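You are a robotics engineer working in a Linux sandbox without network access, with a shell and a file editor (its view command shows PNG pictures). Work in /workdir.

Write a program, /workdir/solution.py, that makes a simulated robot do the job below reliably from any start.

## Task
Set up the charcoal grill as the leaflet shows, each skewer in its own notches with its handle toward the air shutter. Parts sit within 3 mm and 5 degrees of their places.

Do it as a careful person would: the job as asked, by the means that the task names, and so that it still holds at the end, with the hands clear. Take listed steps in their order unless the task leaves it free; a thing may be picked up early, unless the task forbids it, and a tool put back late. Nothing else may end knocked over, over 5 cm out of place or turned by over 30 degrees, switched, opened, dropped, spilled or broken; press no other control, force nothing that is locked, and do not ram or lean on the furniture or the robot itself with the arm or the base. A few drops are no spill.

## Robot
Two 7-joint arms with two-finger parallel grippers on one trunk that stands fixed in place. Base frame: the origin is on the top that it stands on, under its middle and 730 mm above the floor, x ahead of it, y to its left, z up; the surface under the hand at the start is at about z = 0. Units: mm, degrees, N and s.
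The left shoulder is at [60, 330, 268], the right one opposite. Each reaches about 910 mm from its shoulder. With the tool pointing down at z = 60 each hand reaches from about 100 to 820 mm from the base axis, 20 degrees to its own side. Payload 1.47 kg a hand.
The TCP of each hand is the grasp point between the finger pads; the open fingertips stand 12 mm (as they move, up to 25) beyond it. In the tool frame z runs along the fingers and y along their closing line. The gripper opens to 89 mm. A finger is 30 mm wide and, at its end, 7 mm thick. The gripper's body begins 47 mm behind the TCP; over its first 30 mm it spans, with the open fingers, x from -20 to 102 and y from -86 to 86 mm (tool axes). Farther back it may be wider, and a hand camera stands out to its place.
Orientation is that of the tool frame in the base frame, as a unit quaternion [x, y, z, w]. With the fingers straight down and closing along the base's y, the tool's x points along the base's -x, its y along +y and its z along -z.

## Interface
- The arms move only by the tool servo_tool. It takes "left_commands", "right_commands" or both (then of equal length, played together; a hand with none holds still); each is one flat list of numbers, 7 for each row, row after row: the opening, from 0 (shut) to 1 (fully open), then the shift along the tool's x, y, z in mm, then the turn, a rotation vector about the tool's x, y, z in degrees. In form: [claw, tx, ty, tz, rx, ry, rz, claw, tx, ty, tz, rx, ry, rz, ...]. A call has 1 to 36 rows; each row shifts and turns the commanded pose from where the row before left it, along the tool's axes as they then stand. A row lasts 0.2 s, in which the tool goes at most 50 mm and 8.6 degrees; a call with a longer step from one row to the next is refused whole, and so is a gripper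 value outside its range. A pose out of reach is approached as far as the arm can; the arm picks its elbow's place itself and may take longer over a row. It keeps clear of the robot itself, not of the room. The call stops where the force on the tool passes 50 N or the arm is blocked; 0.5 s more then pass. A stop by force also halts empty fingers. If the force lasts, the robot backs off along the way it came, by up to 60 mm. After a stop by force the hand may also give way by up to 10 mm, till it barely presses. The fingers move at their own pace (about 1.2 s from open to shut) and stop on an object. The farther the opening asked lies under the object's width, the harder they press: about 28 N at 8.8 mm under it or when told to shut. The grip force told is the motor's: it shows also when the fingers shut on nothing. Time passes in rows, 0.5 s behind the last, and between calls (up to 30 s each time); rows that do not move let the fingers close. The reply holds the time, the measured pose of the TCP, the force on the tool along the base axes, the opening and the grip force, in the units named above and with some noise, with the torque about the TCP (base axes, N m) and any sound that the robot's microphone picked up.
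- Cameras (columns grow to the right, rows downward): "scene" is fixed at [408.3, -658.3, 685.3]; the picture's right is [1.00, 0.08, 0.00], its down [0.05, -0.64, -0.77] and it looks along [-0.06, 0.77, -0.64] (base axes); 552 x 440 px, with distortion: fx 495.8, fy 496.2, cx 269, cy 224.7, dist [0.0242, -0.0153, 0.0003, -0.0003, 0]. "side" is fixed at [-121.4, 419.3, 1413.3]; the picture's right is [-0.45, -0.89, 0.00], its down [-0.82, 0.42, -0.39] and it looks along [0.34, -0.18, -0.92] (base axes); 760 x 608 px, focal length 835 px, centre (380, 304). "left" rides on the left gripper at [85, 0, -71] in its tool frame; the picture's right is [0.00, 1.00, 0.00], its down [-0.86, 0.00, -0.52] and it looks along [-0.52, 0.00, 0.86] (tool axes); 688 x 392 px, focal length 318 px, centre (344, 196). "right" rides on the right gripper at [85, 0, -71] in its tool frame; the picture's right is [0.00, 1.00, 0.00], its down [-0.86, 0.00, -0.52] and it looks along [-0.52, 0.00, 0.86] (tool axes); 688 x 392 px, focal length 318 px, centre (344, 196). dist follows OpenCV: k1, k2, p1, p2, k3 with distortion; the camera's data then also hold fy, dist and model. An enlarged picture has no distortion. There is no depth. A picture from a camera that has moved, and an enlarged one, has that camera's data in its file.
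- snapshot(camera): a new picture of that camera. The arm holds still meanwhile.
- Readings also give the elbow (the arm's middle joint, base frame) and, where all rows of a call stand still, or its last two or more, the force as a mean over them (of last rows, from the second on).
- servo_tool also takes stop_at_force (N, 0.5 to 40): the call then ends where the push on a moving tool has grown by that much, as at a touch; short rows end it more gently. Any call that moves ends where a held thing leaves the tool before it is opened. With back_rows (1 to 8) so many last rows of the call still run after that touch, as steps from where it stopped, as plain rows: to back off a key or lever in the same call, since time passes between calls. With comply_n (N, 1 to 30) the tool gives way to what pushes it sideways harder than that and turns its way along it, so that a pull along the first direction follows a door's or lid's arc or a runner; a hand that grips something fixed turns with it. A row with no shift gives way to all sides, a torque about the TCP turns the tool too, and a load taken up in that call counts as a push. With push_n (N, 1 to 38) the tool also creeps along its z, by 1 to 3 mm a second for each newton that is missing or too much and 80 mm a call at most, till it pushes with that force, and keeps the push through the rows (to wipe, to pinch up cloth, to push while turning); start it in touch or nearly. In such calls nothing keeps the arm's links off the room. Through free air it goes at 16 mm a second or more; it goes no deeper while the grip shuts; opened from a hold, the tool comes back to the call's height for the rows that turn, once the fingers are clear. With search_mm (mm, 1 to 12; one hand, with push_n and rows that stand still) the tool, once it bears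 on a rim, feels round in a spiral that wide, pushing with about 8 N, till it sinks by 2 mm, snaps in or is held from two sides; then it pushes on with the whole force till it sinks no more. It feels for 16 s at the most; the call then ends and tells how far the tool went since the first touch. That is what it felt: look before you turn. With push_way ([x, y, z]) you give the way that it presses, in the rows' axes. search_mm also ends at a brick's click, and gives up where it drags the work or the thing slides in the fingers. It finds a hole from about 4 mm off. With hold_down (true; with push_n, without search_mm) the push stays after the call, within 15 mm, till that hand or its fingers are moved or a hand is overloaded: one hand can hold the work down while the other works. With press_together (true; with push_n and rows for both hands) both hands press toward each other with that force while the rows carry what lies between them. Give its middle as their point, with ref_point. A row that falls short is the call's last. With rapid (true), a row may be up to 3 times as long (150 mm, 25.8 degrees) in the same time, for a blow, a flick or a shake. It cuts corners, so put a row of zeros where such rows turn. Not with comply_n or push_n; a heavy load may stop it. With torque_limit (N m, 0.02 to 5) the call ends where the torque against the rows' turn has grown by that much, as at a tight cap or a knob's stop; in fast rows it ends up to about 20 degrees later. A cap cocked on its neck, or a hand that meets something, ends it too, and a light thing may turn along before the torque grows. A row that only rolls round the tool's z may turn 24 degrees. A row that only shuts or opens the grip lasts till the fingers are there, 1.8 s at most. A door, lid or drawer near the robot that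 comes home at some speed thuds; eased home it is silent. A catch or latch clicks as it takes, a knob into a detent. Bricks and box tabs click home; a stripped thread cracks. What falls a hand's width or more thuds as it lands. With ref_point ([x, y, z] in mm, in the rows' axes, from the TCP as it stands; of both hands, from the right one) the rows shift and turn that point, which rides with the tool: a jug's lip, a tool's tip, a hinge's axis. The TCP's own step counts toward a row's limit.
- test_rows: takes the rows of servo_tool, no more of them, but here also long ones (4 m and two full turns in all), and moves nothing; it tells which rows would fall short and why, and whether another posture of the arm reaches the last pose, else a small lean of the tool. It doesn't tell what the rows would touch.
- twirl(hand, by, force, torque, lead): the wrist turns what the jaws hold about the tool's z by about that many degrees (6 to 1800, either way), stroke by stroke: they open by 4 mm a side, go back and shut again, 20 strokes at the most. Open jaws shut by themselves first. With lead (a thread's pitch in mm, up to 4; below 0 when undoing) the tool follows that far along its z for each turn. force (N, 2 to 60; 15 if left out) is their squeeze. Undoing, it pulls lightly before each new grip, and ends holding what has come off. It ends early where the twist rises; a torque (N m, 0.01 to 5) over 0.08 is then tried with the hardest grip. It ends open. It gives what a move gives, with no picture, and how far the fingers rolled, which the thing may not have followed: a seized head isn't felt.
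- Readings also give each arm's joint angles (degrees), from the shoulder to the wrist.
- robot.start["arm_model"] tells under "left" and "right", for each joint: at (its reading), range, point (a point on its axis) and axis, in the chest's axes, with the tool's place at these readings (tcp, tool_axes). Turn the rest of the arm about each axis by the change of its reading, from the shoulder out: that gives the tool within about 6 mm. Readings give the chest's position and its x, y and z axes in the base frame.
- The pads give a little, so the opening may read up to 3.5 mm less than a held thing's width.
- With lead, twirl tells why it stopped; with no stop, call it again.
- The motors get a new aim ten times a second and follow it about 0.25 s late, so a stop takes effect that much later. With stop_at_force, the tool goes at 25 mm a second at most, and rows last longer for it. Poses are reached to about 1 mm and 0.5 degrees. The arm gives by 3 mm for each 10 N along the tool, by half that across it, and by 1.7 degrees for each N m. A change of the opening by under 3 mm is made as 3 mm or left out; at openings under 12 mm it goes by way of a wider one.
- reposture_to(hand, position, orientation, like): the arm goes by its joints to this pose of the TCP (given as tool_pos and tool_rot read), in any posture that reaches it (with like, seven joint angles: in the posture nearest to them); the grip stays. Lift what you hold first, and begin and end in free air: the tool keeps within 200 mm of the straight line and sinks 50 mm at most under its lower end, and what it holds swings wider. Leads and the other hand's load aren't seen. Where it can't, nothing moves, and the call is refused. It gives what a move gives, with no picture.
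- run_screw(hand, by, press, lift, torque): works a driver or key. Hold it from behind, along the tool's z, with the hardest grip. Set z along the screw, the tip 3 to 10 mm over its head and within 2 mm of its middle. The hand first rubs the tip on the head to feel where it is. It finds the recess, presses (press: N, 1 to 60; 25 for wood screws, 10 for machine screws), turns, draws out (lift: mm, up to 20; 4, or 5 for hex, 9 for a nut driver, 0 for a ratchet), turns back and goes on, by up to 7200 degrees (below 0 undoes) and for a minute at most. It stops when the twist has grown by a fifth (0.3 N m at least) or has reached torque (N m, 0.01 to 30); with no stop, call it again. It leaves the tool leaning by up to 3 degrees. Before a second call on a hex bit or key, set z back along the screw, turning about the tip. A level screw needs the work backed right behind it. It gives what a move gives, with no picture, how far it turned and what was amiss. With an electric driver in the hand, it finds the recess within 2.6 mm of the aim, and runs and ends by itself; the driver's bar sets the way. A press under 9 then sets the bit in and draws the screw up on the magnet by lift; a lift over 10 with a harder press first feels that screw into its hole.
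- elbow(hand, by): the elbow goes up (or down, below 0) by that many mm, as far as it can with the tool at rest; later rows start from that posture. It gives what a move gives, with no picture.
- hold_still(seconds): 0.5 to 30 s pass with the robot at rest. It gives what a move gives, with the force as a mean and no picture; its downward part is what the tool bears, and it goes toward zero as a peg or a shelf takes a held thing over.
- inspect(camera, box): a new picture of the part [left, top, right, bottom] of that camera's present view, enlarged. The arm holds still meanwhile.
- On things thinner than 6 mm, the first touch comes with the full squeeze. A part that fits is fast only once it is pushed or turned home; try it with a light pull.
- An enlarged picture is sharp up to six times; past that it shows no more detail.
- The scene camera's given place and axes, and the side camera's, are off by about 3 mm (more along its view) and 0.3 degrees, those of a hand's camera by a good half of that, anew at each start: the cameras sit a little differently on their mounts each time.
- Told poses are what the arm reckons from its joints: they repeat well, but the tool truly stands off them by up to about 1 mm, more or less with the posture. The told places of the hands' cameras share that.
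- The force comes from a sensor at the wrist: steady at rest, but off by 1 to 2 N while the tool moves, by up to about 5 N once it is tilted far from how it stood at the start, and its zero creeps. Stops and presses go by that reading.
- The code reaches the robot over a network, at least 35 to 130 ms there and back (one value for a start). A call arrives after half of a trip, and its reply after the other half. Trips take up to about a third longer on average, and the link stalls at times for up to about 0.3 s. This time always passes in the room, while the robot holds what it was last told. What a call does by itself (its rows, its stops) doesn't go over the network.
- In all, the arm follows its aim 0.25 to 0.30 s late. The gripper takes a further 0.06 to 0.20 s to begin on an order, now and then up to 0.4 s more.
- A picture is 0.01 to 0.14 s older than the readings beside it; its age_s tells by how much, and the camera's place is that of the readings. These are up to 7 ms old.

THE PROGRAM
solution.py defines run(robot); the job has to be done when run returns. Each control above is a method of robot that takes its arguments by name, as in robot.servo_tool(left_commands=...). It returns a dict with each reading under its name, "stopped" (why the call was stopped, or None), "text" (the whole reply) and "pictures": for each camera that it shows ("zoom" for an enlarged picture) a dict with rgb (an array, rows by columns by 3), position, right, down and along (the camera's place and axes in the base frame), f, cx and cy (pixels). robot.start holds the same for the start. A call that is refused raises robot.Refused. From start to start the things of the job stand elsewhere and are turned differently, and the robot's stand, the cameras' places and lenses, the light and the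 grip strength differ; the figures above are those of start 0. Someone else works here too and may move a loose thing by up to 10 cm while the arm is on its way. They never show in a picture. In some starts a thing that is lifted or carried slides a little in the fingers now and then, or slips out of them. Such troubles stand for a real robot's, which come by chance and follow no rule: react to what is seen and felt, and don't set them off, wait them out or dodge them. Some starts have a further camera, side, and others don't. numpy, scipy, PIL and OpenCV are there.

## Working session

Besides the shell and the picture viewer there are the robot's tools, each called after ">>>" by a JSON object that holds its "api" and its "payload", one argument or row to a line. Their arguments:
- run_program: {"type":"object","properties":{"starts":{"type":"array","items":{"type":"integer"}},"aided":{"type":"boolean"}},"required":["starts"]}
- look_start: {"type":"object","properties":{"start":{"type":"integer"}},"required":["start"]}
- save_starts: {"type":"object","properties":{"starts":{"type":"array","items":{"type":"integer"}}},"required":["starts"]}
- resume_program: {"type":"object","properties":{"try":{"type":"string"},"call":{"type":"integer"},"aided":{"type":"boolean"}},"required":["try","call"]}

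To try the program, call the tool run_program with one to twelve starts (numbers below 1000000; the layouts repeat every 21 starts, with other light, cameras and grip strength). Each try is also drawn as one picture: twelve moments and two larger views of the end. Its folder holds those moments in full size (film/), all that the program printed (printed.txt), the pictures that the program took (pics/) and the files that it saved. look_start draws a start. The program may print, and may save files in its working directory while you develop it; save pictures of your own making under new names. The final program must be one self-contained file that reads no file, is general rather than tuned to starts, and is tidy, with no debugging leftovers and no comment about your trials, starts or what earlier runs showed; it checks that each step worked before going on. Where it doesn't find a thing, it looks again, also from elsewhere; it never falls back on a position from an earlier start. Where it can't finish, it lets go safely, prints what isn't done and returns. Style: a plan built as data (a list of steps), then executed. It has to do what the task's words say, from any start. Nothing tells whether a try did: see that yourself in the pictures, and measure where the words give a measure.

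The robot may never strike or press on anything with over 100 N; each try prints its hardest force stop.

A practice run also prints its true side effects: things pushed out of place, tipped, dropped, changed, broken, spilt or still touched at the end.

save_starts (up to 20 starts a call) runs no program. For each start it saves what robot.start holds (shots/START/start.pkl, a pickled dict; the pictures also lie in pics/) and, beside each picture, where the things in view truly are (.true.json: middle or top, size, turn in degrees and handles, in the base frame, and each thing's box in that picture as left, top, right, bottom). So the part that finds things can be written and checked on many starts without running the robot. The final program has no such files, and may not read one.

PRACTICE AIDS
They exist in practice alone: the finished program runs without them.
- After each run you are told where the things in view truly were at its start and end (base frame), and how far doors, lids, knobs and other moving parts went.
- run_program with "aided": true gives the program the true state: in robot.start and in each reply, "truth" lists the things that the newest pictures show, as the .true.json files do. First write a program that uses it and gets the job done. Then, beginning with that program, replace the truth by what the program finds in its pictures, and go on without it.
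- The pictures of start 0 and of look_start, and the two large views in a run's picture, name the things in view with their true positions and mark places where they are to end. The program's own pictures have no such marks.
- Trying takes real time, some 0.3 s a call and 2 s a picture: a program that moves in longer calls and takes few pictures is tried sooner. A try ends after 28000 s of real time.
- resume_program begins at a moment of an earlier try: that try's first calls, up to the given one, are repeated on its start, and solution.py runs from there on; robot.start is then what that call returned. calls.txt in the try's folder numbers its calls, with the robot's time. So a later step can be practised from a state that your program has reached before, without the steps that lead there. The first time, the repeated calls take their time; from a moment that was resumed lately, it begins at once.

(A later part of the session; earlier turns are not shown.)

View /workdir/v/scene0.png

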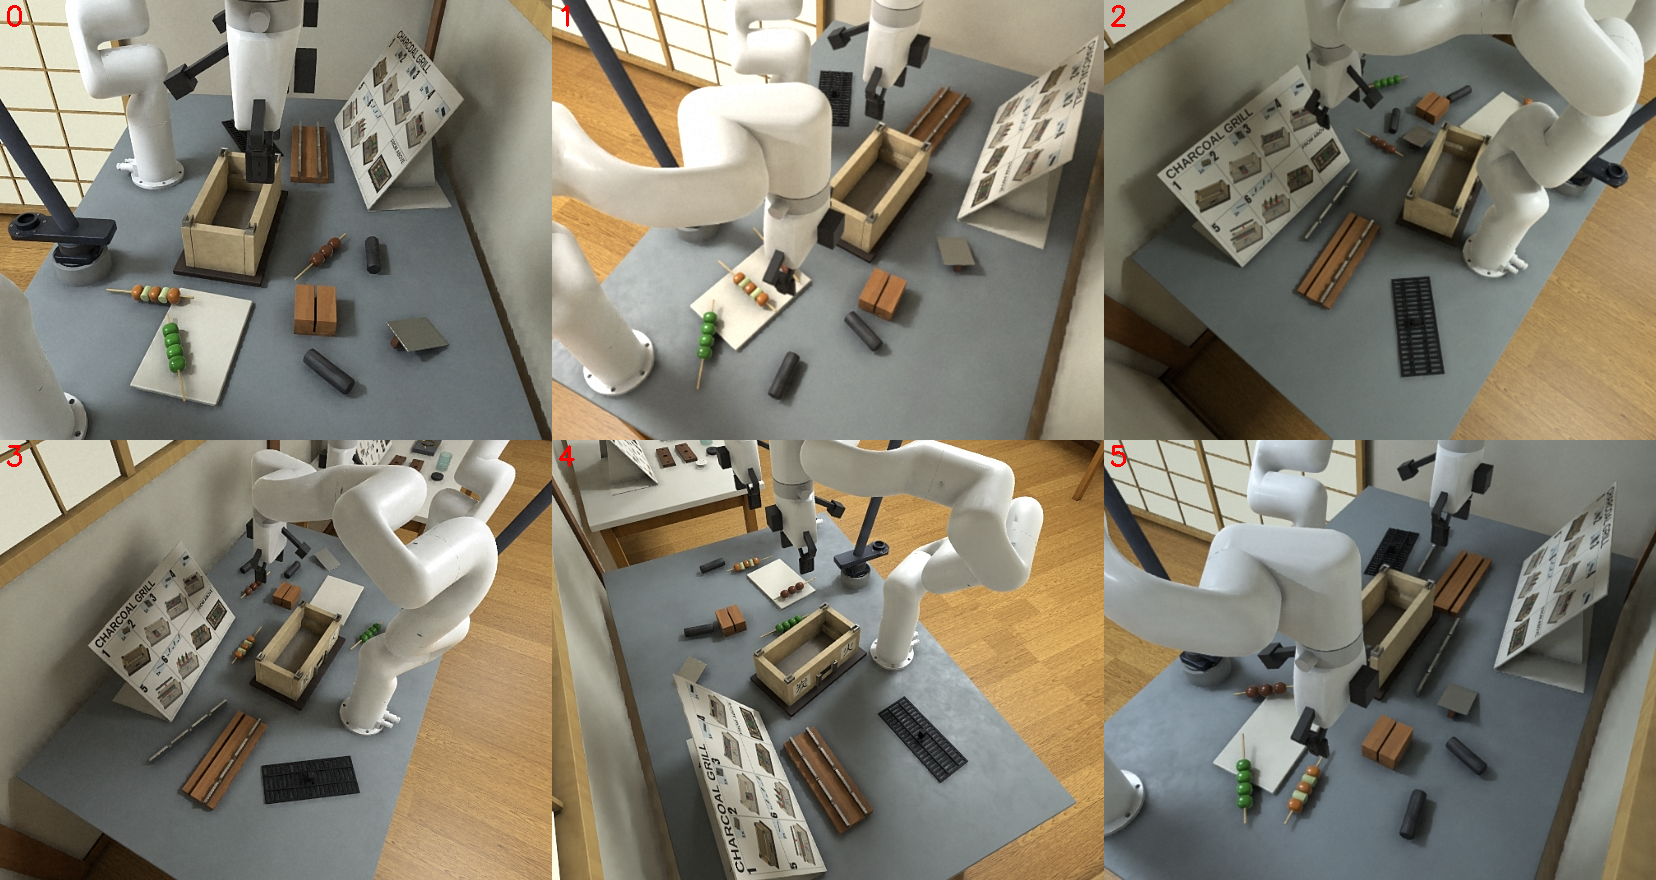

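View /workdir/v/scene1.png

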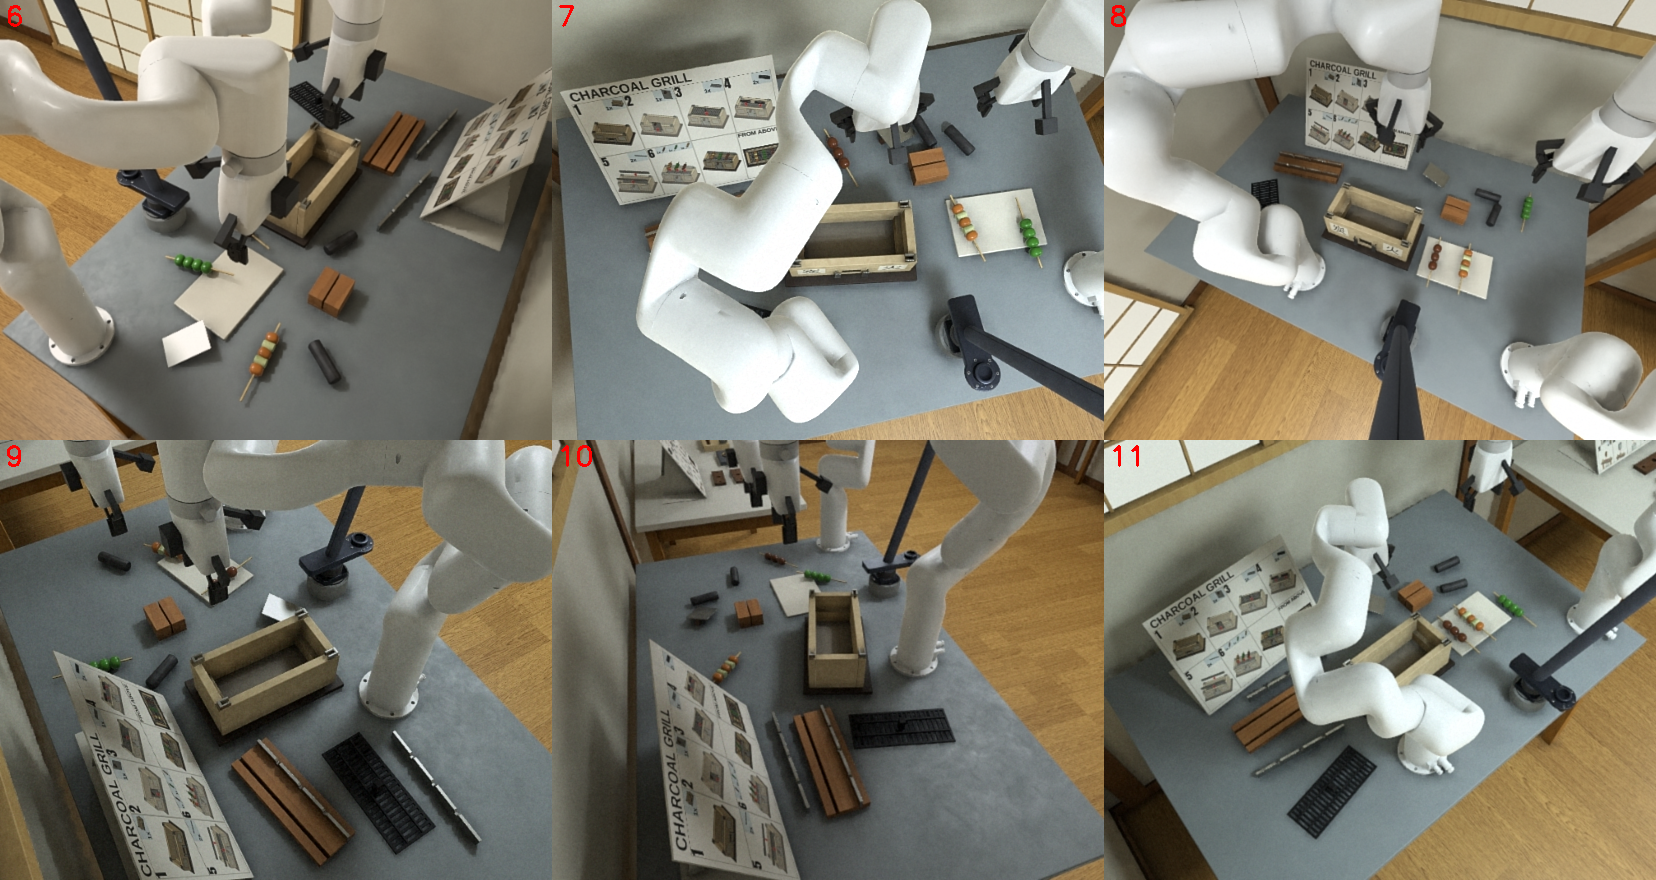

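View /workdir/v/scene2.png

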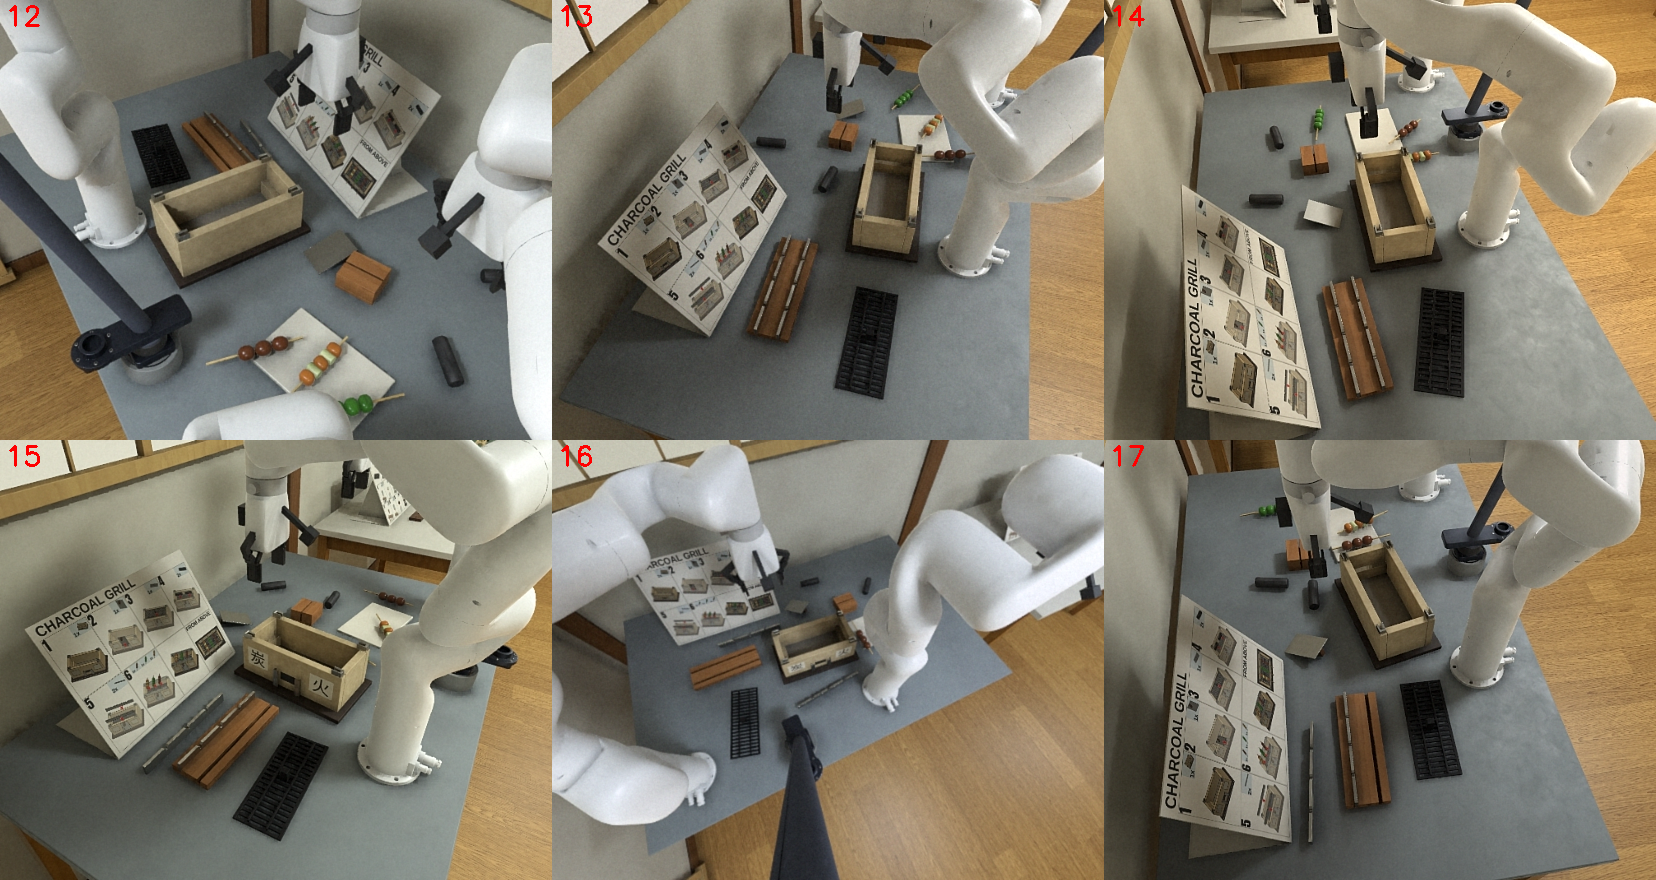

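```bash
cd /workdir; mkdir -p dev; cat > dev/base.py <<'EOF'
import math
import numpy as np
import cv2
from scipy.spatial.transform import Rotation as Rot, Slerp

def unit(v):
    v = np.asarray(v, float); return v/np.linalg.norm(v)

def down(yaw_deg=0.0):
    """tool pointing down; yaw 0 = start orientation"""
    return Rot.from_euler('z', yaw_deg, degrees=True).as_matrix() @ np.diag([-1.0, 1.0, -1.0])

CAM_P = np.array([85.0, 0, -71.0])
CAM_A = np.array([[0,1,0],[-0.856,0,-0.517],[-0.517,0,0.856]]).T   # columns right, down, along

class Bot:
    def __init__(s, robot):
        s.r = robot; s.last = robot.start
        s.grip = {h: min(1, robot.start[h+'_grip_width']/88.8) for h in ('left','right')}
    def pose(s, h):
        return np.array(s.last[h+'_tool_pos'], float), Rot.from_quat(s.last[h+'_tool_rot']).as_matrix()
    def rows(s, h, way, step=40, turn=8, grip=None):
        p, R = s.pose(h); out = []
        g = s.grip[h] if grip is None else grip
        for q, Q in way:
            q = np.asarray(q, float)
            rv = Rot.from_matrix(R.T@Q).as_rotvec()
            n = max(1, math.ceil(np.linalg.norm(q-p)/step), math.ceil(np.degrees(np.linalg.norm(rv))/turn))
            d = (q-p)/n
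            for i in range(n):
                out.append([g, *(R.T@d), *np.degrees(rv/n)])
                R = R@Rot.from_rotvec(rv/n).as_matrix()
            p = q
        return out
    def move(s, h, way, step=40, turn=8, grip=None, **kw):
        rows = s.rows(h, way, step, turn, grip)
        if grip is not None: s.grip[h] = grip
        for i in range(0, len(rows), 36):
            s.last = s.r.servo_tool(**{h+'_commands': [float(x) for r in rows[i:i+36] for x in r]}, **kw)
            if s.last['stopped']: print('stopped', s.last['stopped']); break
        return s.last
    def lookpose(s, eye, target, up=(0,0,1)):
        a = unit(np.array(target, float)-eye); r = unit(np.cross(a, up)); d = np.cross(a, r)
        R = np.array([r,d,a]).T @ CAM_A.T
        u,_,vt = np.linalg.svd(R); R = u@vt
        return np.array(eye)-R@CAM_P, R
EOF
cat dev/base.py > solution.py; cat >> solution.py <<'EOF'

def run(robot):
    b = Bot(robot)
    r = robot.inspect(camera='side', box=[0,100,300,380]); print(r['text']); print(r.keys(), {k:v for k,v in r['pictures']['zoom'].items() if k!='rgb'}, r['pictures']['zoom']['rgb'].shape)
    r = b.move('left', [([480,400,380], Rot.from_euler('y',-15,degrees=True).as_matrix()@down(0))])
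    print(r['text']); print(r.keys(), r['pictures'].keys())
    r = robot.snapshot(camera='left'); print(r['text'])
    for box in ([100,0,588,278],[150,0,350,114],[340,0,540,114],[150,100,350,214],[340,100,540,214]):
        r = robot.inspect(camera='left', box=box); print(r['text']); print({k:v for k,v in r['pictures']['zoom'].items() if k!='rgb'}, r['pictures']['zoom']['rgb'].shape)
EOF
```

```text
(no output)
```

>>> {"api": "run_program", "payload": {
  "starts": [0],
  "aided": true
}}

```text
start 0: the program ran to its end; ended at 3 s after 8 calls; force stops 0; side effects: none; picture: runs/003_start0/film.png
truly, at the start (base frame, mm): clay table grill middle [278.0, 135.0, 62.0], turned -97.0 degrees; iron fire grate middle [267.0, 525.0, 16.0], turned 117.0 degrees; air shutter middle [613.0, -119.0, 4.0], turned -63.0 degrees; notched rail middle [402.0, 452.0, 20.0], turned -89.0 degrees; charcoal stick middle [559.0, 72.0, 13.0], turned -92.0 degrees; notched rail middle [450.0, 453.0, 20.0], turned -89.0 degrees; charcoal stick middle [467.0, -201.0, 13.0], turned -40.0 degrees; chicken skewer middle [147.0, -68.0, 16.0], turned -98.0 degrees; pepper skewer middle [224.0, -196.0, 21.0], turned 22.0 degrees; meatball skewer middle [458.0, 62.0, 13.0], turned -35.0 degrees; shutter stand middle [445.0, -85.0, 20.0], turned -90.0 degrees; skewer plate middle [249.0, -155.0, 5.0], turned -99.0 degrees
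truly, at the end (base frame, mm): clay table grill middle [278.0, 135.0, 62.0], turned -97.0 degrees; iron fire grate middle [267.0, 525.0, 16.0], turned 117.0 degrees; air shutter middle [613.0, -119.0, 4.0], turned -63.0 degrees; notched rail middle [402.0, 452.0, 20.0], turned -89.0 degrees; charcoal stick middle [559.0, 72.0, 13.0], turned -92.0 degrees; notched rail middle [450.0, 453.0, 20.0], turned -89.0 degrees; charcoal stick middle [467.0, -201.0, 13.0], turned -40.0 degrees; chicken skewer middle [147.0, -68.0, 16.0], turned -98.0 degrees; pepper skewer middle [224.0, -196.0, 21.0], turned 22.0 degrees; meatball skewer middle [458.0, 62.0, 13.0], turned -35.0 degrees; leaflet middle [623.0, 449.0, 133.0], turned -81.0 degrees; shutter stand middle [445.0, -85.0, 20.0], turned -90.0 degrees; rail holder middle [426.0, 453.0, 9.0], turned -89.0 degrees; skewer plate middle [249.0, -155.0, 5.0], turned -99.0 degrees
rip_width: 88.8
left_grip_force: 0.0
left_joint angles: [52.2, -35.2, -45.2, 116.3, -27.5, 75.7, -167.1]
left_elbow: [4.8, 461.8, 528.9]
right_tool_pos: [362.4, -148.3, 374.4]
right_tool_rot: [0.0, 1.0, 0.0, 0.0]
right_ft_force: [-0.1, 0.2, 0.2]
right_moment: [-0.03, -0.01, 0.0]
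right_grip_width: 88.8
right_grip_force: 0.0
right_joint angles: [60.5, -25.9, -22.1, 115.6, -9.4, 88.6, -139.2]
right_elbow: [35.9, -413.0, 552.9]
left joints allow a turn about the tool's z of: [30.0, -360.0]
chest position: [-0.0, -0.0, 268.0]
chest axes: [[1.0, 0.0, 0.0], [0.0, 1.0, 0.0], [0.0, 0.0, 1.0]]
dict_keys(['stopped', 'text', 'clock', 'left_tool_pos', 'left_tool_rot', 'left_ft_force', 'left_moment', 'left_grip_width', 'left_grip_force', 'left_joint angles', 'left_elbow', 'right_tool_pos', 'right_tool_rot', 'right_ft_force', 'right_moment', 'right_grip_width', 'right_grip_force', 'right_joint angles', 'right_elbow', "left joints allow a turn about the tool's z of", 'chest position', 'chest axes', 'truth', 'pictures']) dict_keys([])
taken
1.41 times; it has an f, cx and cy of its own
{'position': array([379.6, 400.9, 428. ]), 'right': array([0.0023, 1.    , 0.003 ]), 'down': array([ 0.6958, -0.0037,  0.7182]), 'along': array([ 7.182e-01,  4.000e-04, -6.958e-01]), 'f': 447.9, 'cx': 344.0, 'cy': 276.3, 'age_s': 0.028} (392, 688, 3)
3.44 times; it has an f, cx and cy of its own
{'position': array([379.6, 400.8, 428. ]), 'right': array([0.0021, 1.    , 0.0034]), 'down': array([ 0.6955, -0.0039,  0.7185]), 'along': array([ 7.185e-01,  7.000e-04, -6.955e-01]), 'f': 1092.5, 'cx': 667.2, 'cy': 674.0, 'age_s': 0.042} (392, 688, 3)
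3.44 times; it has an f, cx and cy of its own
{'position': array([379.6, 400.7, 428.1]), 'right': array([0.002 , 1.    , 0.0037]), 'down': array([ 0.6954, -0.004 ,  0.7186]), 'along': array([ 0.7186,  0.0011, -0.6954]), 'f': 1092.5, 'cx': 13.9, 'cy': 674.0, 'age_s': 0.032} (392, 688, 3)
3.44 times; it has an f, cx and cy of its own
{'position': array([379.6, 400.6, 428. ]), 'right': array([0.002 , 1.    , 0.0039]), 'down': array([ 0.6954, -0.0042,  0.7186]), 'along': array([ 0.7186,  0.0012, -0.6954]), 'f': 1092.5, 'cx': 667.2, 'cy': 330.1, 'age_s': 0.022} (392, 688, 3)
3.44 times; it has an f, cx and cy of its own
{'position': array([379.6, 400.7, 427.7]), 'right': array([0.0019, 1.    , 0.0042]), 'down': array([ 0.6955, -0.0043,  0.7185]), 'along': array([ 0.7185,  0.0015, -0.6955]), 'f': 1092.5, 'cx': 13.9, 'cy': 330.1, 'age_s': 0.046} (392, 688, 3)
```

```bash
cd /workdir; ls -R runs/003_start0; cat runs/003_start0/calls.txt; head -30 runs/003_start0/printed.txt; cat > dev/mont.py <<'EOF'
import sys,cv2,numpy as np
def mont(files,out,cols=2,rot=False,scale=1.0,label=True):
    ims=[]
    for f in files:
        im=cv2.imread(f) if isinstance(f,str) else f.copy()
        if rot: im=im[::-1,::-1].copy()
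        if scale!=1: im=cv2.resize(im,None,fx=scale,fy=scale,interpolation=cv2.INTER_AREA if scale<1 else cv2.INTER_CUBIC)
        if label and isinstance(f,str): cv2.putText(im,f.split('/')[-1][:-4],(3,14),0,0.5,(0,0,255),1)
        ims.append(im)
    h=max(i.shape[0] for i in ims); w=max(i.shape[1] for i in ims)
    rows=(len(ims)+cols-1)//cols
    M=np.zeros((rows*h,cols*w,3),np.uint8)
    for k,i in enumerate(ims): M[k//cols*h:k//cols*h+i.shape[0],k%cols*w:k%cols*w+i.shape[1]]=i
    cv2.imwrite(out,M)
if __name__=='__main__':
    a=sys.argv[1:]
    mont(a[4:],a[0],int(a[1]),a[2]=='r',float(a[3]))
EOF
python3 dev/mont.py v/m.png 2 r 1 runs/003_start0/pics/00[3-8]*.png
```

```text
runs/003_start0:
calls.txt
film
film.png
pics
printed.txt
solution.py

runs/003_start0/film:
00_0s.png
01_0s.png
02_0s.png
03_0s.png
04_0s.png
05_0s.png
06_3s.png
07_3s.png
08_3s.png
09_3s.png
10_3s.png
11_3s.png

runs/003_start0/pics:
000_left.json
000_left.png
000_right.json
000_right.png
000_scene.json
000_scene.png
000_side.json
000_side.png
001_zoom.json
001_zoom.png
003_left.json
003_left.png
004_zoom.json
004_zoom.png
005_zoom.json
005_zoom.png
006_zoom.json
006_zoom.png
007_zoom.json
007_zoom.png
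008_zoom.json
008_zoom.png
1 0.1 s inspect
2 2.3 s servo_tool
3 2.4 s snapshot
4 2.5 s inspect
5 2.5 s inspect
6 2.6 s inspect
7 2.7 s inspect
8 2.8 s inspect
2.17 times; it has an f, cx and cy of its own
dict_keys(['stopped', 'text', '2.17 times; it has an f, cx and cy of its own', 'truth', 'pictures']) {'position': array([-121.4,  419.3, 1413.3]), 'right': array([-0.4546, -0.8907,  0.    ]), 'down': array([-0.8219,  0.4196, -0.3852]), 'along': array([ 0.3431, -0.1751, -0.9228]), 'f': 1813.6, 'cx': 825.1, 'cy': 443.0, 'age_s': 0.034} (608, 760, 3)
clock: 2.3
left_tool_pos: [480.1, 400.5, 380.1]
left_tool_rot: [0.002, 0.992, 0.001, 0.129]
left_ft_force: [-0.3, -0.1, 0.0]
left_moment: [0.01, -0.03, 0.0]
left_grip_width: 88.8
left_grip_force: 0.0
left_joint angles: [52.2, -35.2, -45.2, 116.3, -27.5, 75.7, -167.1]
left_elbow: [4.8, 461.8, 528.9]
right_tool_pos: [362.4, -148.3, 374.4]
right_tool_rot: [0.0, 1.0, 0.0, 0.0]
right_ft_force: [-0.1, 0.2, 0.2]
right_moment: [-0.03, -0.01, 0.0]
right_grip_width: 88.8
right_grip_force: 0.0
right_joint angles: [60.5, -25.9, -22.1, 115.6, -9.4, 88.6, -139.2]
right_elbow: [35.9, -413.0, 552.9]
left joints allow a turn about the tool's z of: [30.0, -360.0]
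chest position: [-0.0, -0.0, 268.0]
chest axes: [[1.0, 0.0, 0.0], [0.0, 1.0, 0.0], [0.0, 0.0, 1.0]]
dict_keys(['stopped', 'text', 'clock', 'left_tool_pos', 'left_tool_rot', 'left_ft_force', 'left_moment', 'left_grip_width', 'left_grip_force', 'left_joint angles', 'left_elbow', 'right_tool_pos', 'right_tool_rot', 'right_ft_force', 'right_moment', 'right_grip_width', 'right_grip_force', 'right_joint angles', 'right_elbow', "left joints allow a turn about the tool's z of", 'chest position', 'chest axes', 'truth', 'pictures']) dict_keys([])
taken
1.41 times; it has an f, cx and cy of its own
{'position': array([379.6, 400.9, 428. ]), 'right': array([0.0023, 1.    , 0.003 ]), 'down': array([ 0.6958, -0.0037,  0.7182]), 'along': array([ 7.182e-01,  4.000e-04, -6.958e-01]), 'f': 447.9, 'cx': 344.0, 'cy': 276.3, 'age_s': 0.028} (392, 688, 3)
3.44 times; it has an f, cx and cy of its own
{'position': array([379.6, 400.8, 428. ]), 'right': array([0.0021, 1.    , 0.0034]), 'down': array([ 0.6955, -0.0039,  0.7185]), 'along': array([ 7.185e-01,  7.000e-04, -6.955e-01]), 'f': 1092.5, 'cx': 667.2, 'cy': 674.0, 'age_s': 0.042} (392, 688, 3)
3.44 times; it has an f, cx and cy of its own
{'position': array([379.6, 400.7, 428.1]), 'right': array([0.002 , 1.    , 0.0037]), 'down': array([ 0.6954, -0.004 ,  0.7186]), 'along': array([ 0.7186,  0.0011, -0.6954]), 'f': 1092.5, 'cx': 13.9, 'cy': 674.0, 'age_s': 0.032} (392, 688, 3)
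```

View /workdir/v/m.png

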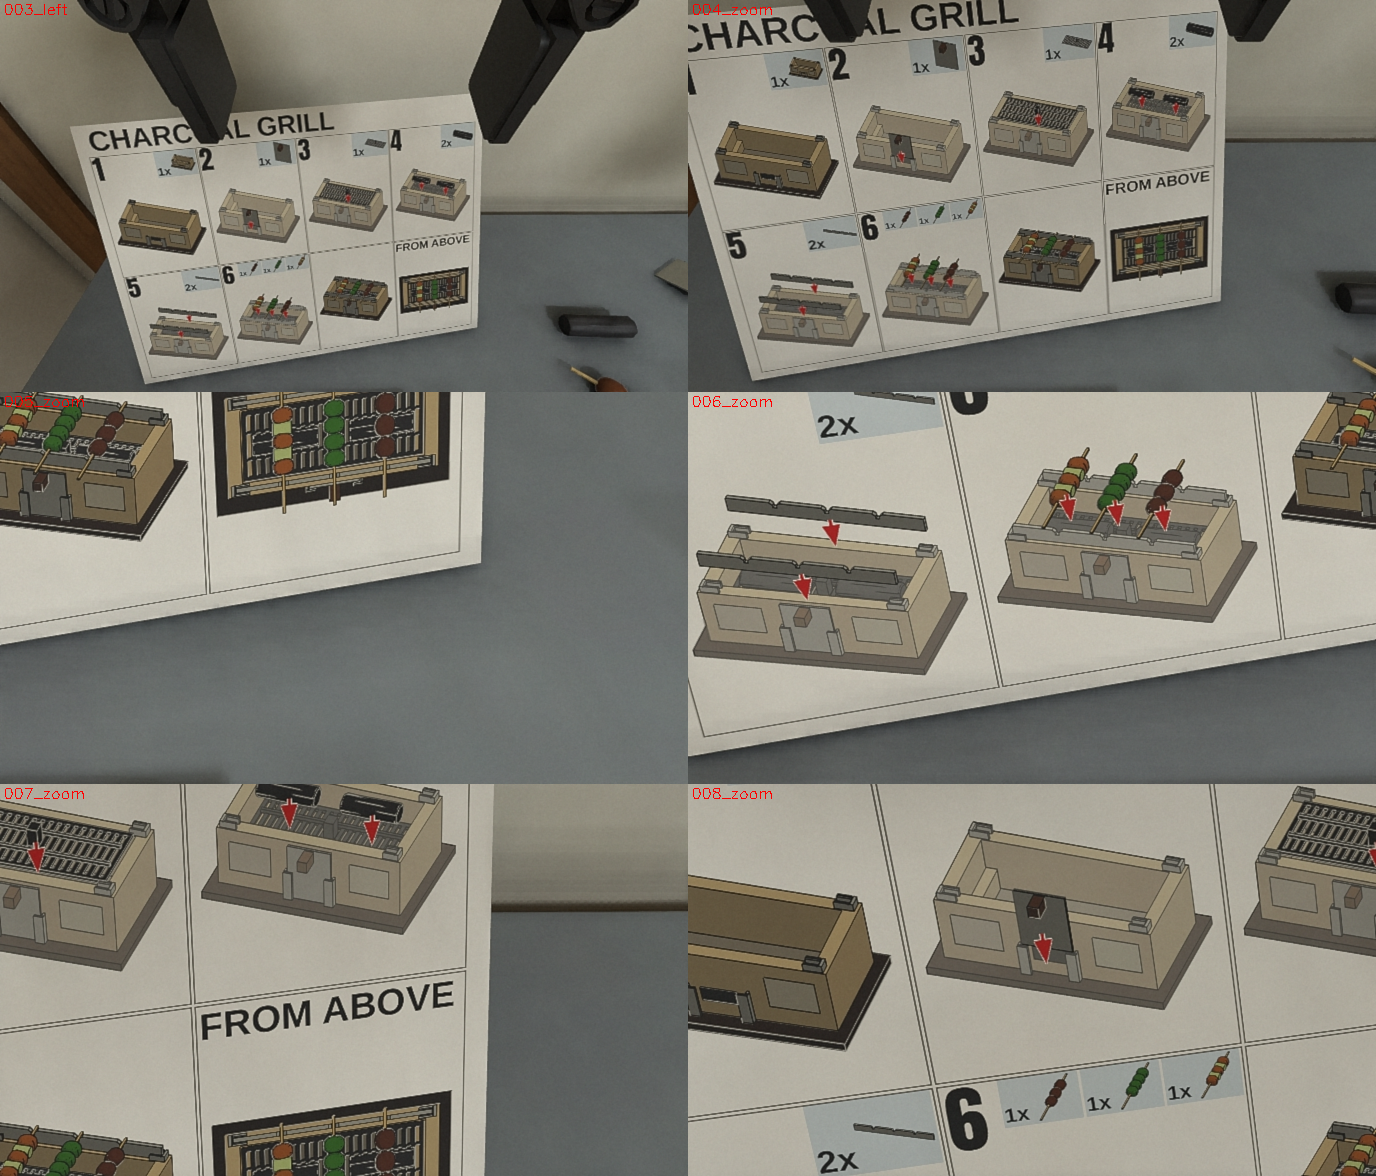

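View /workdir/runs/003_start0/film.png

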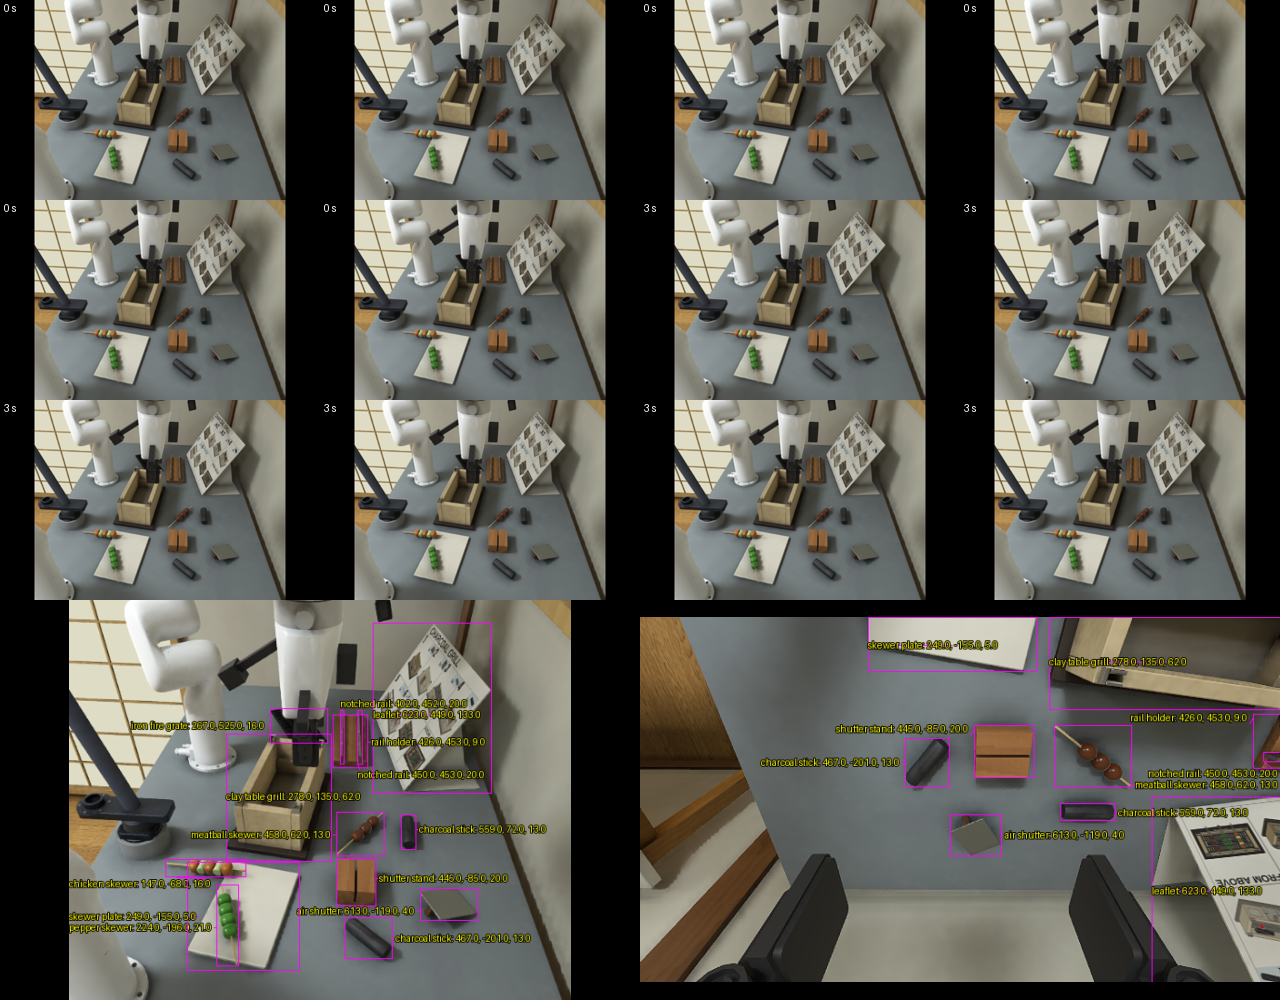

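```bash
cd /workdir; cat > dev/tr.py <<'EOF'
import pickle,json,glob,numpy as np,cv2
def start(i): return pickle.load(open(f'/workdir/shots/{i}/start.pkl','rb'))
def truth(i):
    T={}
    for f in glob.glob(f'/workdir/shots/{i}/pics/*.true.json'):
        for t in json.load(open(f))['things']:
            T[(t['name'],tuple(t['centre']))]=t
    return list(T.values())
def proj(p,X):
    X=np.asarray(X,float)-p['position']
    z=X@p['along']; x=X@p['right']/z; y=X@p['down']/z
    if 'dist' in p:
        k1,k2,p1,p2,k3=p['dist']; r=x*x+y*y; k=1+k1*r+k2*r*r+k3*r**3
        x,y=x*k+2*p1*x*y+p2*(r+2*x*x), y*k+p1*(r+2*y*y)+2*p2*x*y
    return np.stack([p['cx']+p['f']*x,p['cy']+p.get('fy',p['f'])*y],-1)
def loadpic(f):
    p={k:(np.array(v) if isinstance(v,list) else v) for k,v in json.load(open(f[:-4]+'.json')).items()}
    p['rgb']=cv2.imread(f)[:,:,::-1].copy(); return p
EOF
python3 -c "
import sys; sys.path.insert(0,'dev')
from tr import *
for i in range(21):
    a={ (t['name'],tuple(t['centre']),t['yaw']) for t in truth(i)}
    if i+21<40:
        b={ (t['name'],tuple(t['centre']),t['yaw']) for t in truth(i+21)}
        print(i, sorted(a-b)[:3], sorted(b-a)[:3], list(start(i+21)['pictures']))
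"

```

```text
0 [('charcoal stick', (559.0, 72.0, 13.0), -92.0), ('clay table grill', (278.0, 135.0, 62.0), -97.0)] [('charcoal stick', (558.0, 72.0, 13.0), -92.0), ('clay table grill', (277.0, 135.0, 62.0), -97.0), ('rail holder', (426.0, 453.0, 9.0), -89.0)] ['scene', 'right', 'left', 'side']
1 [('chicken skewer', (191.0, -92.0, 21.0), -106.0), ('notched rail', (342.0, 572.0, 20.0), -97.0), ('skewer plate', (204.0, -95.0, 5.0), -106.0)] [('chicken skewer', (190.0, -92.0, 21.0), -106.0), ('notched rail', (343.0, 572.0, 20.0), -97.0), ('skewer plate', (204.0, -96.0, 5.0), -106.0)] ['scene', 'right', 'left', 'side']
2 [('charcoal stick', (414.0, -91.0, 13.0), 72.0), ('iron fire grate', (101.0, 587.0, 16.0), -48.0), ('notched rail', (463.0, 460.0, 12.0), -83.0)] [('charcoal stick', (414.0, -90.0, 13.0), 72.0), ('iron fire grate', (100.0, 587.0, 16.0), -48.0), ('notched rail', (463.0, 461.0, 12.0), -83.0)] ['scene', 'right', 'left', 'side']
3 [('meatball skewer', (572.0, 8.0, 13.0), -8.0), ('notched rail', (303.0, 610.0, 20.0), -93.0)] [('meatball skewer', (572.0, 7.0, 13.0), -8.0), ('notched rail', (303.0, 609.0, 20.0), -93.0)] ['scene', 'right', 'left', 'side']
4 [('iron fire grate', (138.0, 595.0, 16.0), 99.0)] [('leaflet', (584.0, 555.0, 133.0), -91.0), ('rail holder', (404.0, 585.0, 9.0), -83.0)] ['scene', 'right', 'left', 'side']
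5 [('charcoal stick', (551.0, -89.0, 13.0), -81.0), ('charcoal stick', (588.0, 64.0, 13.0), -20.0), ('iron fire grate', (159.0, 588.0, 16.0), 100.0)] [('charcoal stick', (551.0, -89.0, 13.0), -80.0), ('charcoal stick', (588.0, 65.0, 13.0), -20.0), ('iron fire grate', (158.0, 588.0, 16.0), 100.0)] ['scene', 'right', 'left', 'side']
6 [] [] ['scene', 'right', 'left', 'side']
7 [] [] ['scene', 'right', 'left', 'side']
8 [('iron fire grate', (207.0, 576.0, 16.0), 37.0), ('leaflet', (634.0, 400.0, 133.0), -84.0), ('notched rail', (395.0, 521.0, 20.0), -81.0)] [('iron fire grate', (206.0, 577.0, 16.0), 37.0), ('notched rail', (395.0, 522.0, 20.0), -81.0), ('pepper skewer', (544.0, -257.0, 13.0), -92.0)] ['scene', 'right', 'left', 'side']
9 [('charcoal stick', (460.0, 45.0, 13.0), 29.0), ('iron fire grate', (210.0, 492.0, 16.0), 92.0), ('notched rail', (339.0, 423.0, 20.0), -79.0)] [('charcoal stick', (460.0, 44.0, 13.0), 29.0), ('iron fire grate', (210.0, 491.0, 16.0), 92.0), ('notched rail', (340.0, 423.0, 20.0), -79.0)] ['scene', 'right', 'left', 'side']
10 [('charcoal stick', (452.0, -209.0, 13.0), 84.0), ('iron fire grate', (191.0, 522.0, 16.0), 167.0), ('meatball skewer', (288.0, -267.0, 13.0), -142.0)] [('charcoal stick', (452.0, -208.0, 13.0), 84.0), ('iron fire grate', (190.0, 523.0, 16.0), 167.0), ('meatball skewer', (288.0, -266.0, 13.0), -142.0)] ['scene', 'right', 'left', 'side']
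11 [] [] ['scene', 'right', 'left', 'side']
12 [] [('rail holder', (375.0, 450.0, 9.0), -90.0)] ['scene', 'right', 'left', 'side']
13 [] [] ['scene', 'right', 'left', 'side']
14 [('charcoal stick', (584.0, 136.0, 13.0), 168.0), ('clay table grill', (274.0, 257.0, 62.0), -90.0), ('iron fire grate', (247.0, 591.0, 16.0), 71.0)] [('charcoal stick', (584.0, 136.0, 13.0), 167.0), ('clay table grill', (275.0, 257.0, 62.0), -90.0), ('iron fire grate', (248.0, 591.0, 16.0), 71.0)] ['scene', 'right', 'left', 'side']
15 [('charcoal stick', (624.0, -196.0, 13.0), 43.0), ('leaflet', (626.0, 392.0, 133.0), -90.0), ('meatball skewer', (262.0, -309.0, 13.0), 82.0)] [('charcoal stick', (625.0, -196.0, 13.0), 43.0), ('meatball skewer', (262.0, -308.0, 13.0), 82.0), ('notched rail', (457.0, 477.0, 12.0), -92.0)] ['scene', 'right', 'left', 'side']
16 [('air shutter', (523.0, -198.0, 4.0), -53.0), ('pepper skewer', (256.0, -586.0, 19.0), -136.0), ('shutter stand', (445.0, -385.0, 20.0), -90.0)] [('air shutter', (523.0, -197.0, 4.0), -53.0), ('pepper skewer', (257.0, -586.0, 19.0), -136.0)] ['scene', 'right', 'left', 'side']
17 [] [] ['scene', 'right', 'left', 'side']
18 [('charcoal stick', (420.0, -106.0, 13.0), -16.0), ('leaflet', (628.0, 456.0, 133.0), -92.0), ('notched rail', (362.0, 491.0, 20.0), -92.0)] [('charcoal stick', (420.0, -105.0, 13.0), -16.0), ('leaflet', (628.0, 457.0, 133.0), -92.0), ('notched rail', (361.0, 492.0, 20.0), -92.0)] ['scene', 'right', 'left', 'side']
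```

```bash
cd /workdir; python3 -c "
import sys; sys.path.insert(0,'dev')
from tr import *
from scipy.spatial.transform import Rotation as Rot
np.set_printoptions(precision=3,suppress=True,linewidth=200)
for i in list(range(0,40,2)):
    s=start(i)
    o=[]
    for h in ('left','right'):
        p=s['pictures'][h]; R=Rot.from_quat(s[h+'_tool_rot']).as_matrix()
        o+=[R.T@(p['position']-s[h+'_tool_pos']),R.T@p['along'],p['f'],p['rgb'].shape[:2],p.get('dist')]
    print(i,*o, [ (c,s['pictures'][c]['f'],s['pictures'][c]['rgb'].shape[:2],'dist' in s['pictures'][c]) for c in ('scene','side')], s['left_tool_rot'], s['right_tool_rot'])
"
cat dev/base.py > solution.py; cat >> solution.py <<'EOF'

def run(robot):
    b = Bot(robot)
    T = {}
    for t in robot.start['truth']: T[t['name']] = t
    g = T['clay table grill']; G = Rot.from_euler('z', g['yaw'], degrees=True).as_matrix(); c = np.array(g['centre'])*[1,1,0]
    def look(h, eye, tgt, up, zooms=()):
        p, R = b.lookpose(np.array(eye,float), tgt, up)
        r = b.move(h, [(p,R)])
        print(h, np.round(p), np.round(b.pose(h)[0]), r[h+'_joint angles'])
        robot.hold_still(seconds=1)
        pic = robot.snapshot(camera=h)['pictures'][h]
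        for X, k in zooms:
            X = np.array(X)-pic['position']; u = 344+pic['f']*(X@pic['right'])/(X@pic['along']); v = 196+pic['f']*(X@pic['down'])/(X@pic['along'])
            w, hh = 344/k, 196/k
            u = np.clip(u, w, 688-w); v = np.clip(v, hh, 392-hh)
            robot.inspect(camera=h, box=[int(u-w), int(v-hh), int(u+w), int(v+hh)])
    W = lambda *x: c+G@np.array(x,float)
    b.move('right', [([400,-350,380], down(0))])
    look('left', W(0,0,420), W(0,0,100), (-1,0,0), [(W(0,0,115),1.5),(W(-120,-60,115),5),(W(120,60,115),5),(W(0,-75,60),5)])
    look('left', W(-20,50,380), W(0,-30,100), (-1,0,0), [(W(0,0,115),1.5),(W(0,-75,60),5)])
    b.move('left', [([400,400,420], down(0))])
    look('left', [420,420,400], [620,400,150], (-1,0,0), [([560,290,70],4),([570,390,70],4),([630,300,190],4)])
EOF
```

```text
0 [ 85.6  -0.1 -71.8] [-0.517  0.001  0.856] 317.7 (392, 688) None [ 85.4  -1.3 -71. ] [-0.517  0.001  0.856] 317.7 (392, 688) None [('scene', 495.8, (440, 552), True), ('side', 835.2, (608, 760), False)] [0.0, 1.0, 0.0, 0.0] [0.0, 1.0, 0.0, 0.0]
2 [ 85.2   -0.03 -71.4 ] [-0.518  0.001  0.855] 317.7 (392, 688) None [ 85.745   1.029 -71.129] [-0.519  0.001  0.855] 317.7 (392, 688) None [('scene', 425.5, (440, 552), True), ('side', 762.2, (608, 760), False)] [-0.001, 1.0, 0.0, 0.0] [0.001, 1.0, 0.0, -0.001]
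4 [ 84.845  -0.175 -72.03 ] [-0.517  0.001  0.856] 317.7 (392, 688) None [ 84.3   1.2 -71. ] [-0.517  0.001  0.856] 317.7 (392, 688) None [('scene', 411.1, (440, 552), True), ('side', 835.2, (608, 760), False)] [-0.001, 1.0, -0.001, -0.001] [0.0, 1.0, 0.0, 0.0]
6 [ 84.8  -0.4 -71.8] [-0.516  0.002  0.857] 317.7 (392, 688) None [ 83.9   1.  -71.2] [-0.517  0.002  0.856] 317.7 (392, 688) None [('scene', 455.8, (440, 552), True), ('side', 835.2, (608, 760), False)] [0.0, 1.0, 0.0, 0.0] [0.0, 1.0, 0.0, 0.0]
8 [ 84.8   0.2 -71.4] [-0.517  0.001  0.856] 317.7 (392, 688) None [ 86.1     0.358 -70.901] [-0.517  0.001  0.856] 317.7 (392, 688) None [('scene', 266.7, (440, 552), True), ('side', 649.8, (608, 760), False)] [0.0, 1.0, 0.0, 0.0] [0.0, 1.0, -0.001, 0.0]
10 [ 85.2   0.2 -71.6] [-0.518 -0.     0.856] 317.7 (392, 688) None [ 86.202  -1.069 -70.898] [-0.518  0.     0.856] 317.7 (392, 688) None [('scene', 407.5, (440, 552), True), ('side', 642.3, (608, 760), False)] [0.0, 1.0, 0.0, 0.0] [-0.001, 1.0, -0.001, 0.0]
12 [ 85.    0.2 -71.9] [-0.517 -0.     0.856] 317.7 (392, 688) None [ 86.4    -0.343 -71.299] [-0.518 -0.     0.856] 317.7 (392, 688) None [('scene', 526.3, (440, 552), True), ('side', 667.8, (608, 760), False)] [0.0, 1.0, 0.0, 0.0] [0.0, 1.0, -0.001, 0.0]
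14 [ 84.8    0.07 -71.6 ] [-0.517  0.001  0.856] 317.7 (392, 688) None [ 84.703   1.531 -71.2  ] [-0.517  0.     0.856] 317.7 (392, 688) None [('scene', 439.9, (440, 552), True), ('side', 803.0, (608, 760), False)] [-0.001, 1.0, 0.0, 0.0] [0.001, 1.0, 0.0, 0.0]
16 [ 84.842   0.452 -71.43 ] [-0.519 -0.     0.855] 317.7 (392, 688) None [ 86.1   1.  -71.1] [-0.518  0.002  0.855] 317.7 (392, 688) None [('scene', 227.9, (440, 552), True), ('side', 705.8, (608, 760), False)] [-0.003, 1.0, 0.001, -0.001] [0.0, 1.0, 0.0, 0.0]
18 [ 85.4  -0.3 -71.4] [-0.517  0.002  0.856] 317.7 (392, 688) None [ 83.899  -0.368 -70.8  ] [-0.518  0.002  0.856] 317.7 (392, 688) None [('scene', 421.2, (440, 552), True), ('side', 757.6, (608, 760), False)] [0.0, 1.0, 0.0, 0.0] [0.001, 1.0, 0.0, 0.0]
20 [ 85.043  -0.3   -71.23 ] [-0.518  0.     0.855] 317.7 (392, 688) None [ 84.542   1.    -70.931] [-0.518 -0.001  0.856] 317.7 (392, 688) None [('scene', 392.9, (440, 552), True), ('side', 717.0, (608, 760), False)] [0.0, 1.0, 0.0, -0.001] [0.0, 1.0, 0.0, -0.001]
22 [ 85.6   0.  -72. ] [-0.516 -0.002  0.856] 317.7 (392, 688) None [ 84.3  -1.6 -71.2] [-0.517 -0.001  0.856] 317.7 (392, 688) None [('scene', 456.0, (440, 552), True), ('side', 593.4, (608, 760), False)] [0.0, 1.0, 0.0, 0.0] [0.0, 1.0, 0.0, 0.0]
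24 [ 86.1   0.1 -71.2] [-0.516  0.001  0.857] 317.7 (392, 688) None [ 86.043  -0.6   -71.228] [-0.517 -0.001  0.856] 317.7 (392, 688) None [('scene', 434.4, (440, 552), True), ('side', 621.8, (608, 760), False)] [0.0, 1.0, 0.0, 0.0] [0.0, 1.0, 0.0, -0.001]
26 [ 85.199   0.37  -71.5  ] [-0.519 -0.     0.855] 317.7 (392, 688) None [ 86.5  -0.8 -71.1] [-0.519 -0.     0.855] 317.7 (392, 688) None [('scene', 392.3, (440, 552), True), ('side', 676.0, (608, 760), False)] [-0.001, 1.0, 0.0, 0.0] [0.0, 1.0, 0.0, 0.0]
28 [ 85.4  -0.1 -71.5] [-0.518 -0.001  0.855] 317.7 (392, 688) None [ 84.202  -0.832 -71.3  ] [-0.518 -0.002  0.855] 317.7 (392, 688) None [('scene', 468.0, (440, 552), True), ('side', 704.1, (608, 760), False)] [0.0, 1.0, 0.0, 0.0] [-0.001, 1.0, 0.0, 0.0]
30 [ 85.456  -0.171 -71.871] [-0.518  0.002  0.855] 317.7 (392, 688) None [ 84.7    -1.358 -71.203] [-0.518  0.001  0.856] 317.7 (392, 688) None [('scene', 567.7, (440, 552), True), ('side', 835.2, (608, 760), False)] [0.001, 1.0, 0.0, 0.001] [0.0, 1.0, 0.001, 0.0]
32 [ 84.76   -0.461 -71.27 ] [-0.517  0.     0.856] 317.7 (392, 688) None [ 84.158   1.042 -70.967] [-0.517 -0.001  0.856] 317.7 (392, 688) None [('scene', 423.6, (440, 552), True), ('side', 835.2, (608, 760), False)] [-0.002, 1.0, 0.0, 0.001] [0.0, 1.0, 0.001, 0.001]
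34 [ 85.001  -0.33  -71.3  ] [-0.515 -0.     0.857] 317.7 (392, 688) None [ 84.1  -0.4 -70.9] [-0.516  0.001  0.857] 317.7 (392, 688) None [('scene', 226.0, (440, 552), True), ('side', 647.1, (608, 760), False)] [-0.001, 1.0, 0.0, 0.0] [0.0, 1.0, 0.0, 0.0]
36 [ 85.356  -0.071 -71.871] [-0.516 -0.     0.857] 317.7 (392, 688) None [ 84.442  -1.2   -70.831] [-0.517  0.     0.856] 317.7 (392, 688) None [('scene', 402.2, (440, 552), True), ('side', 673.1, (608, 760), False)] [0.001, 1.0, 0.0, 0.001] [0.0, 1.0, 0.0, -0.001]
38 [ 84.5   0.2 -71.7] [-0.517  0.001  0.856] 317.7 (392, 688) None [ 85.958   0.8   -71.072] [-0.517  0.002  0.856] 317.7 (392, 688) None [('scene', 511.0, (440, 552), True), ('side', 835.2, (608, 760), False)] [0.0, 1.0, 0.0, 0.0] [0.0, 1.0, 0.0, 0.001]
```

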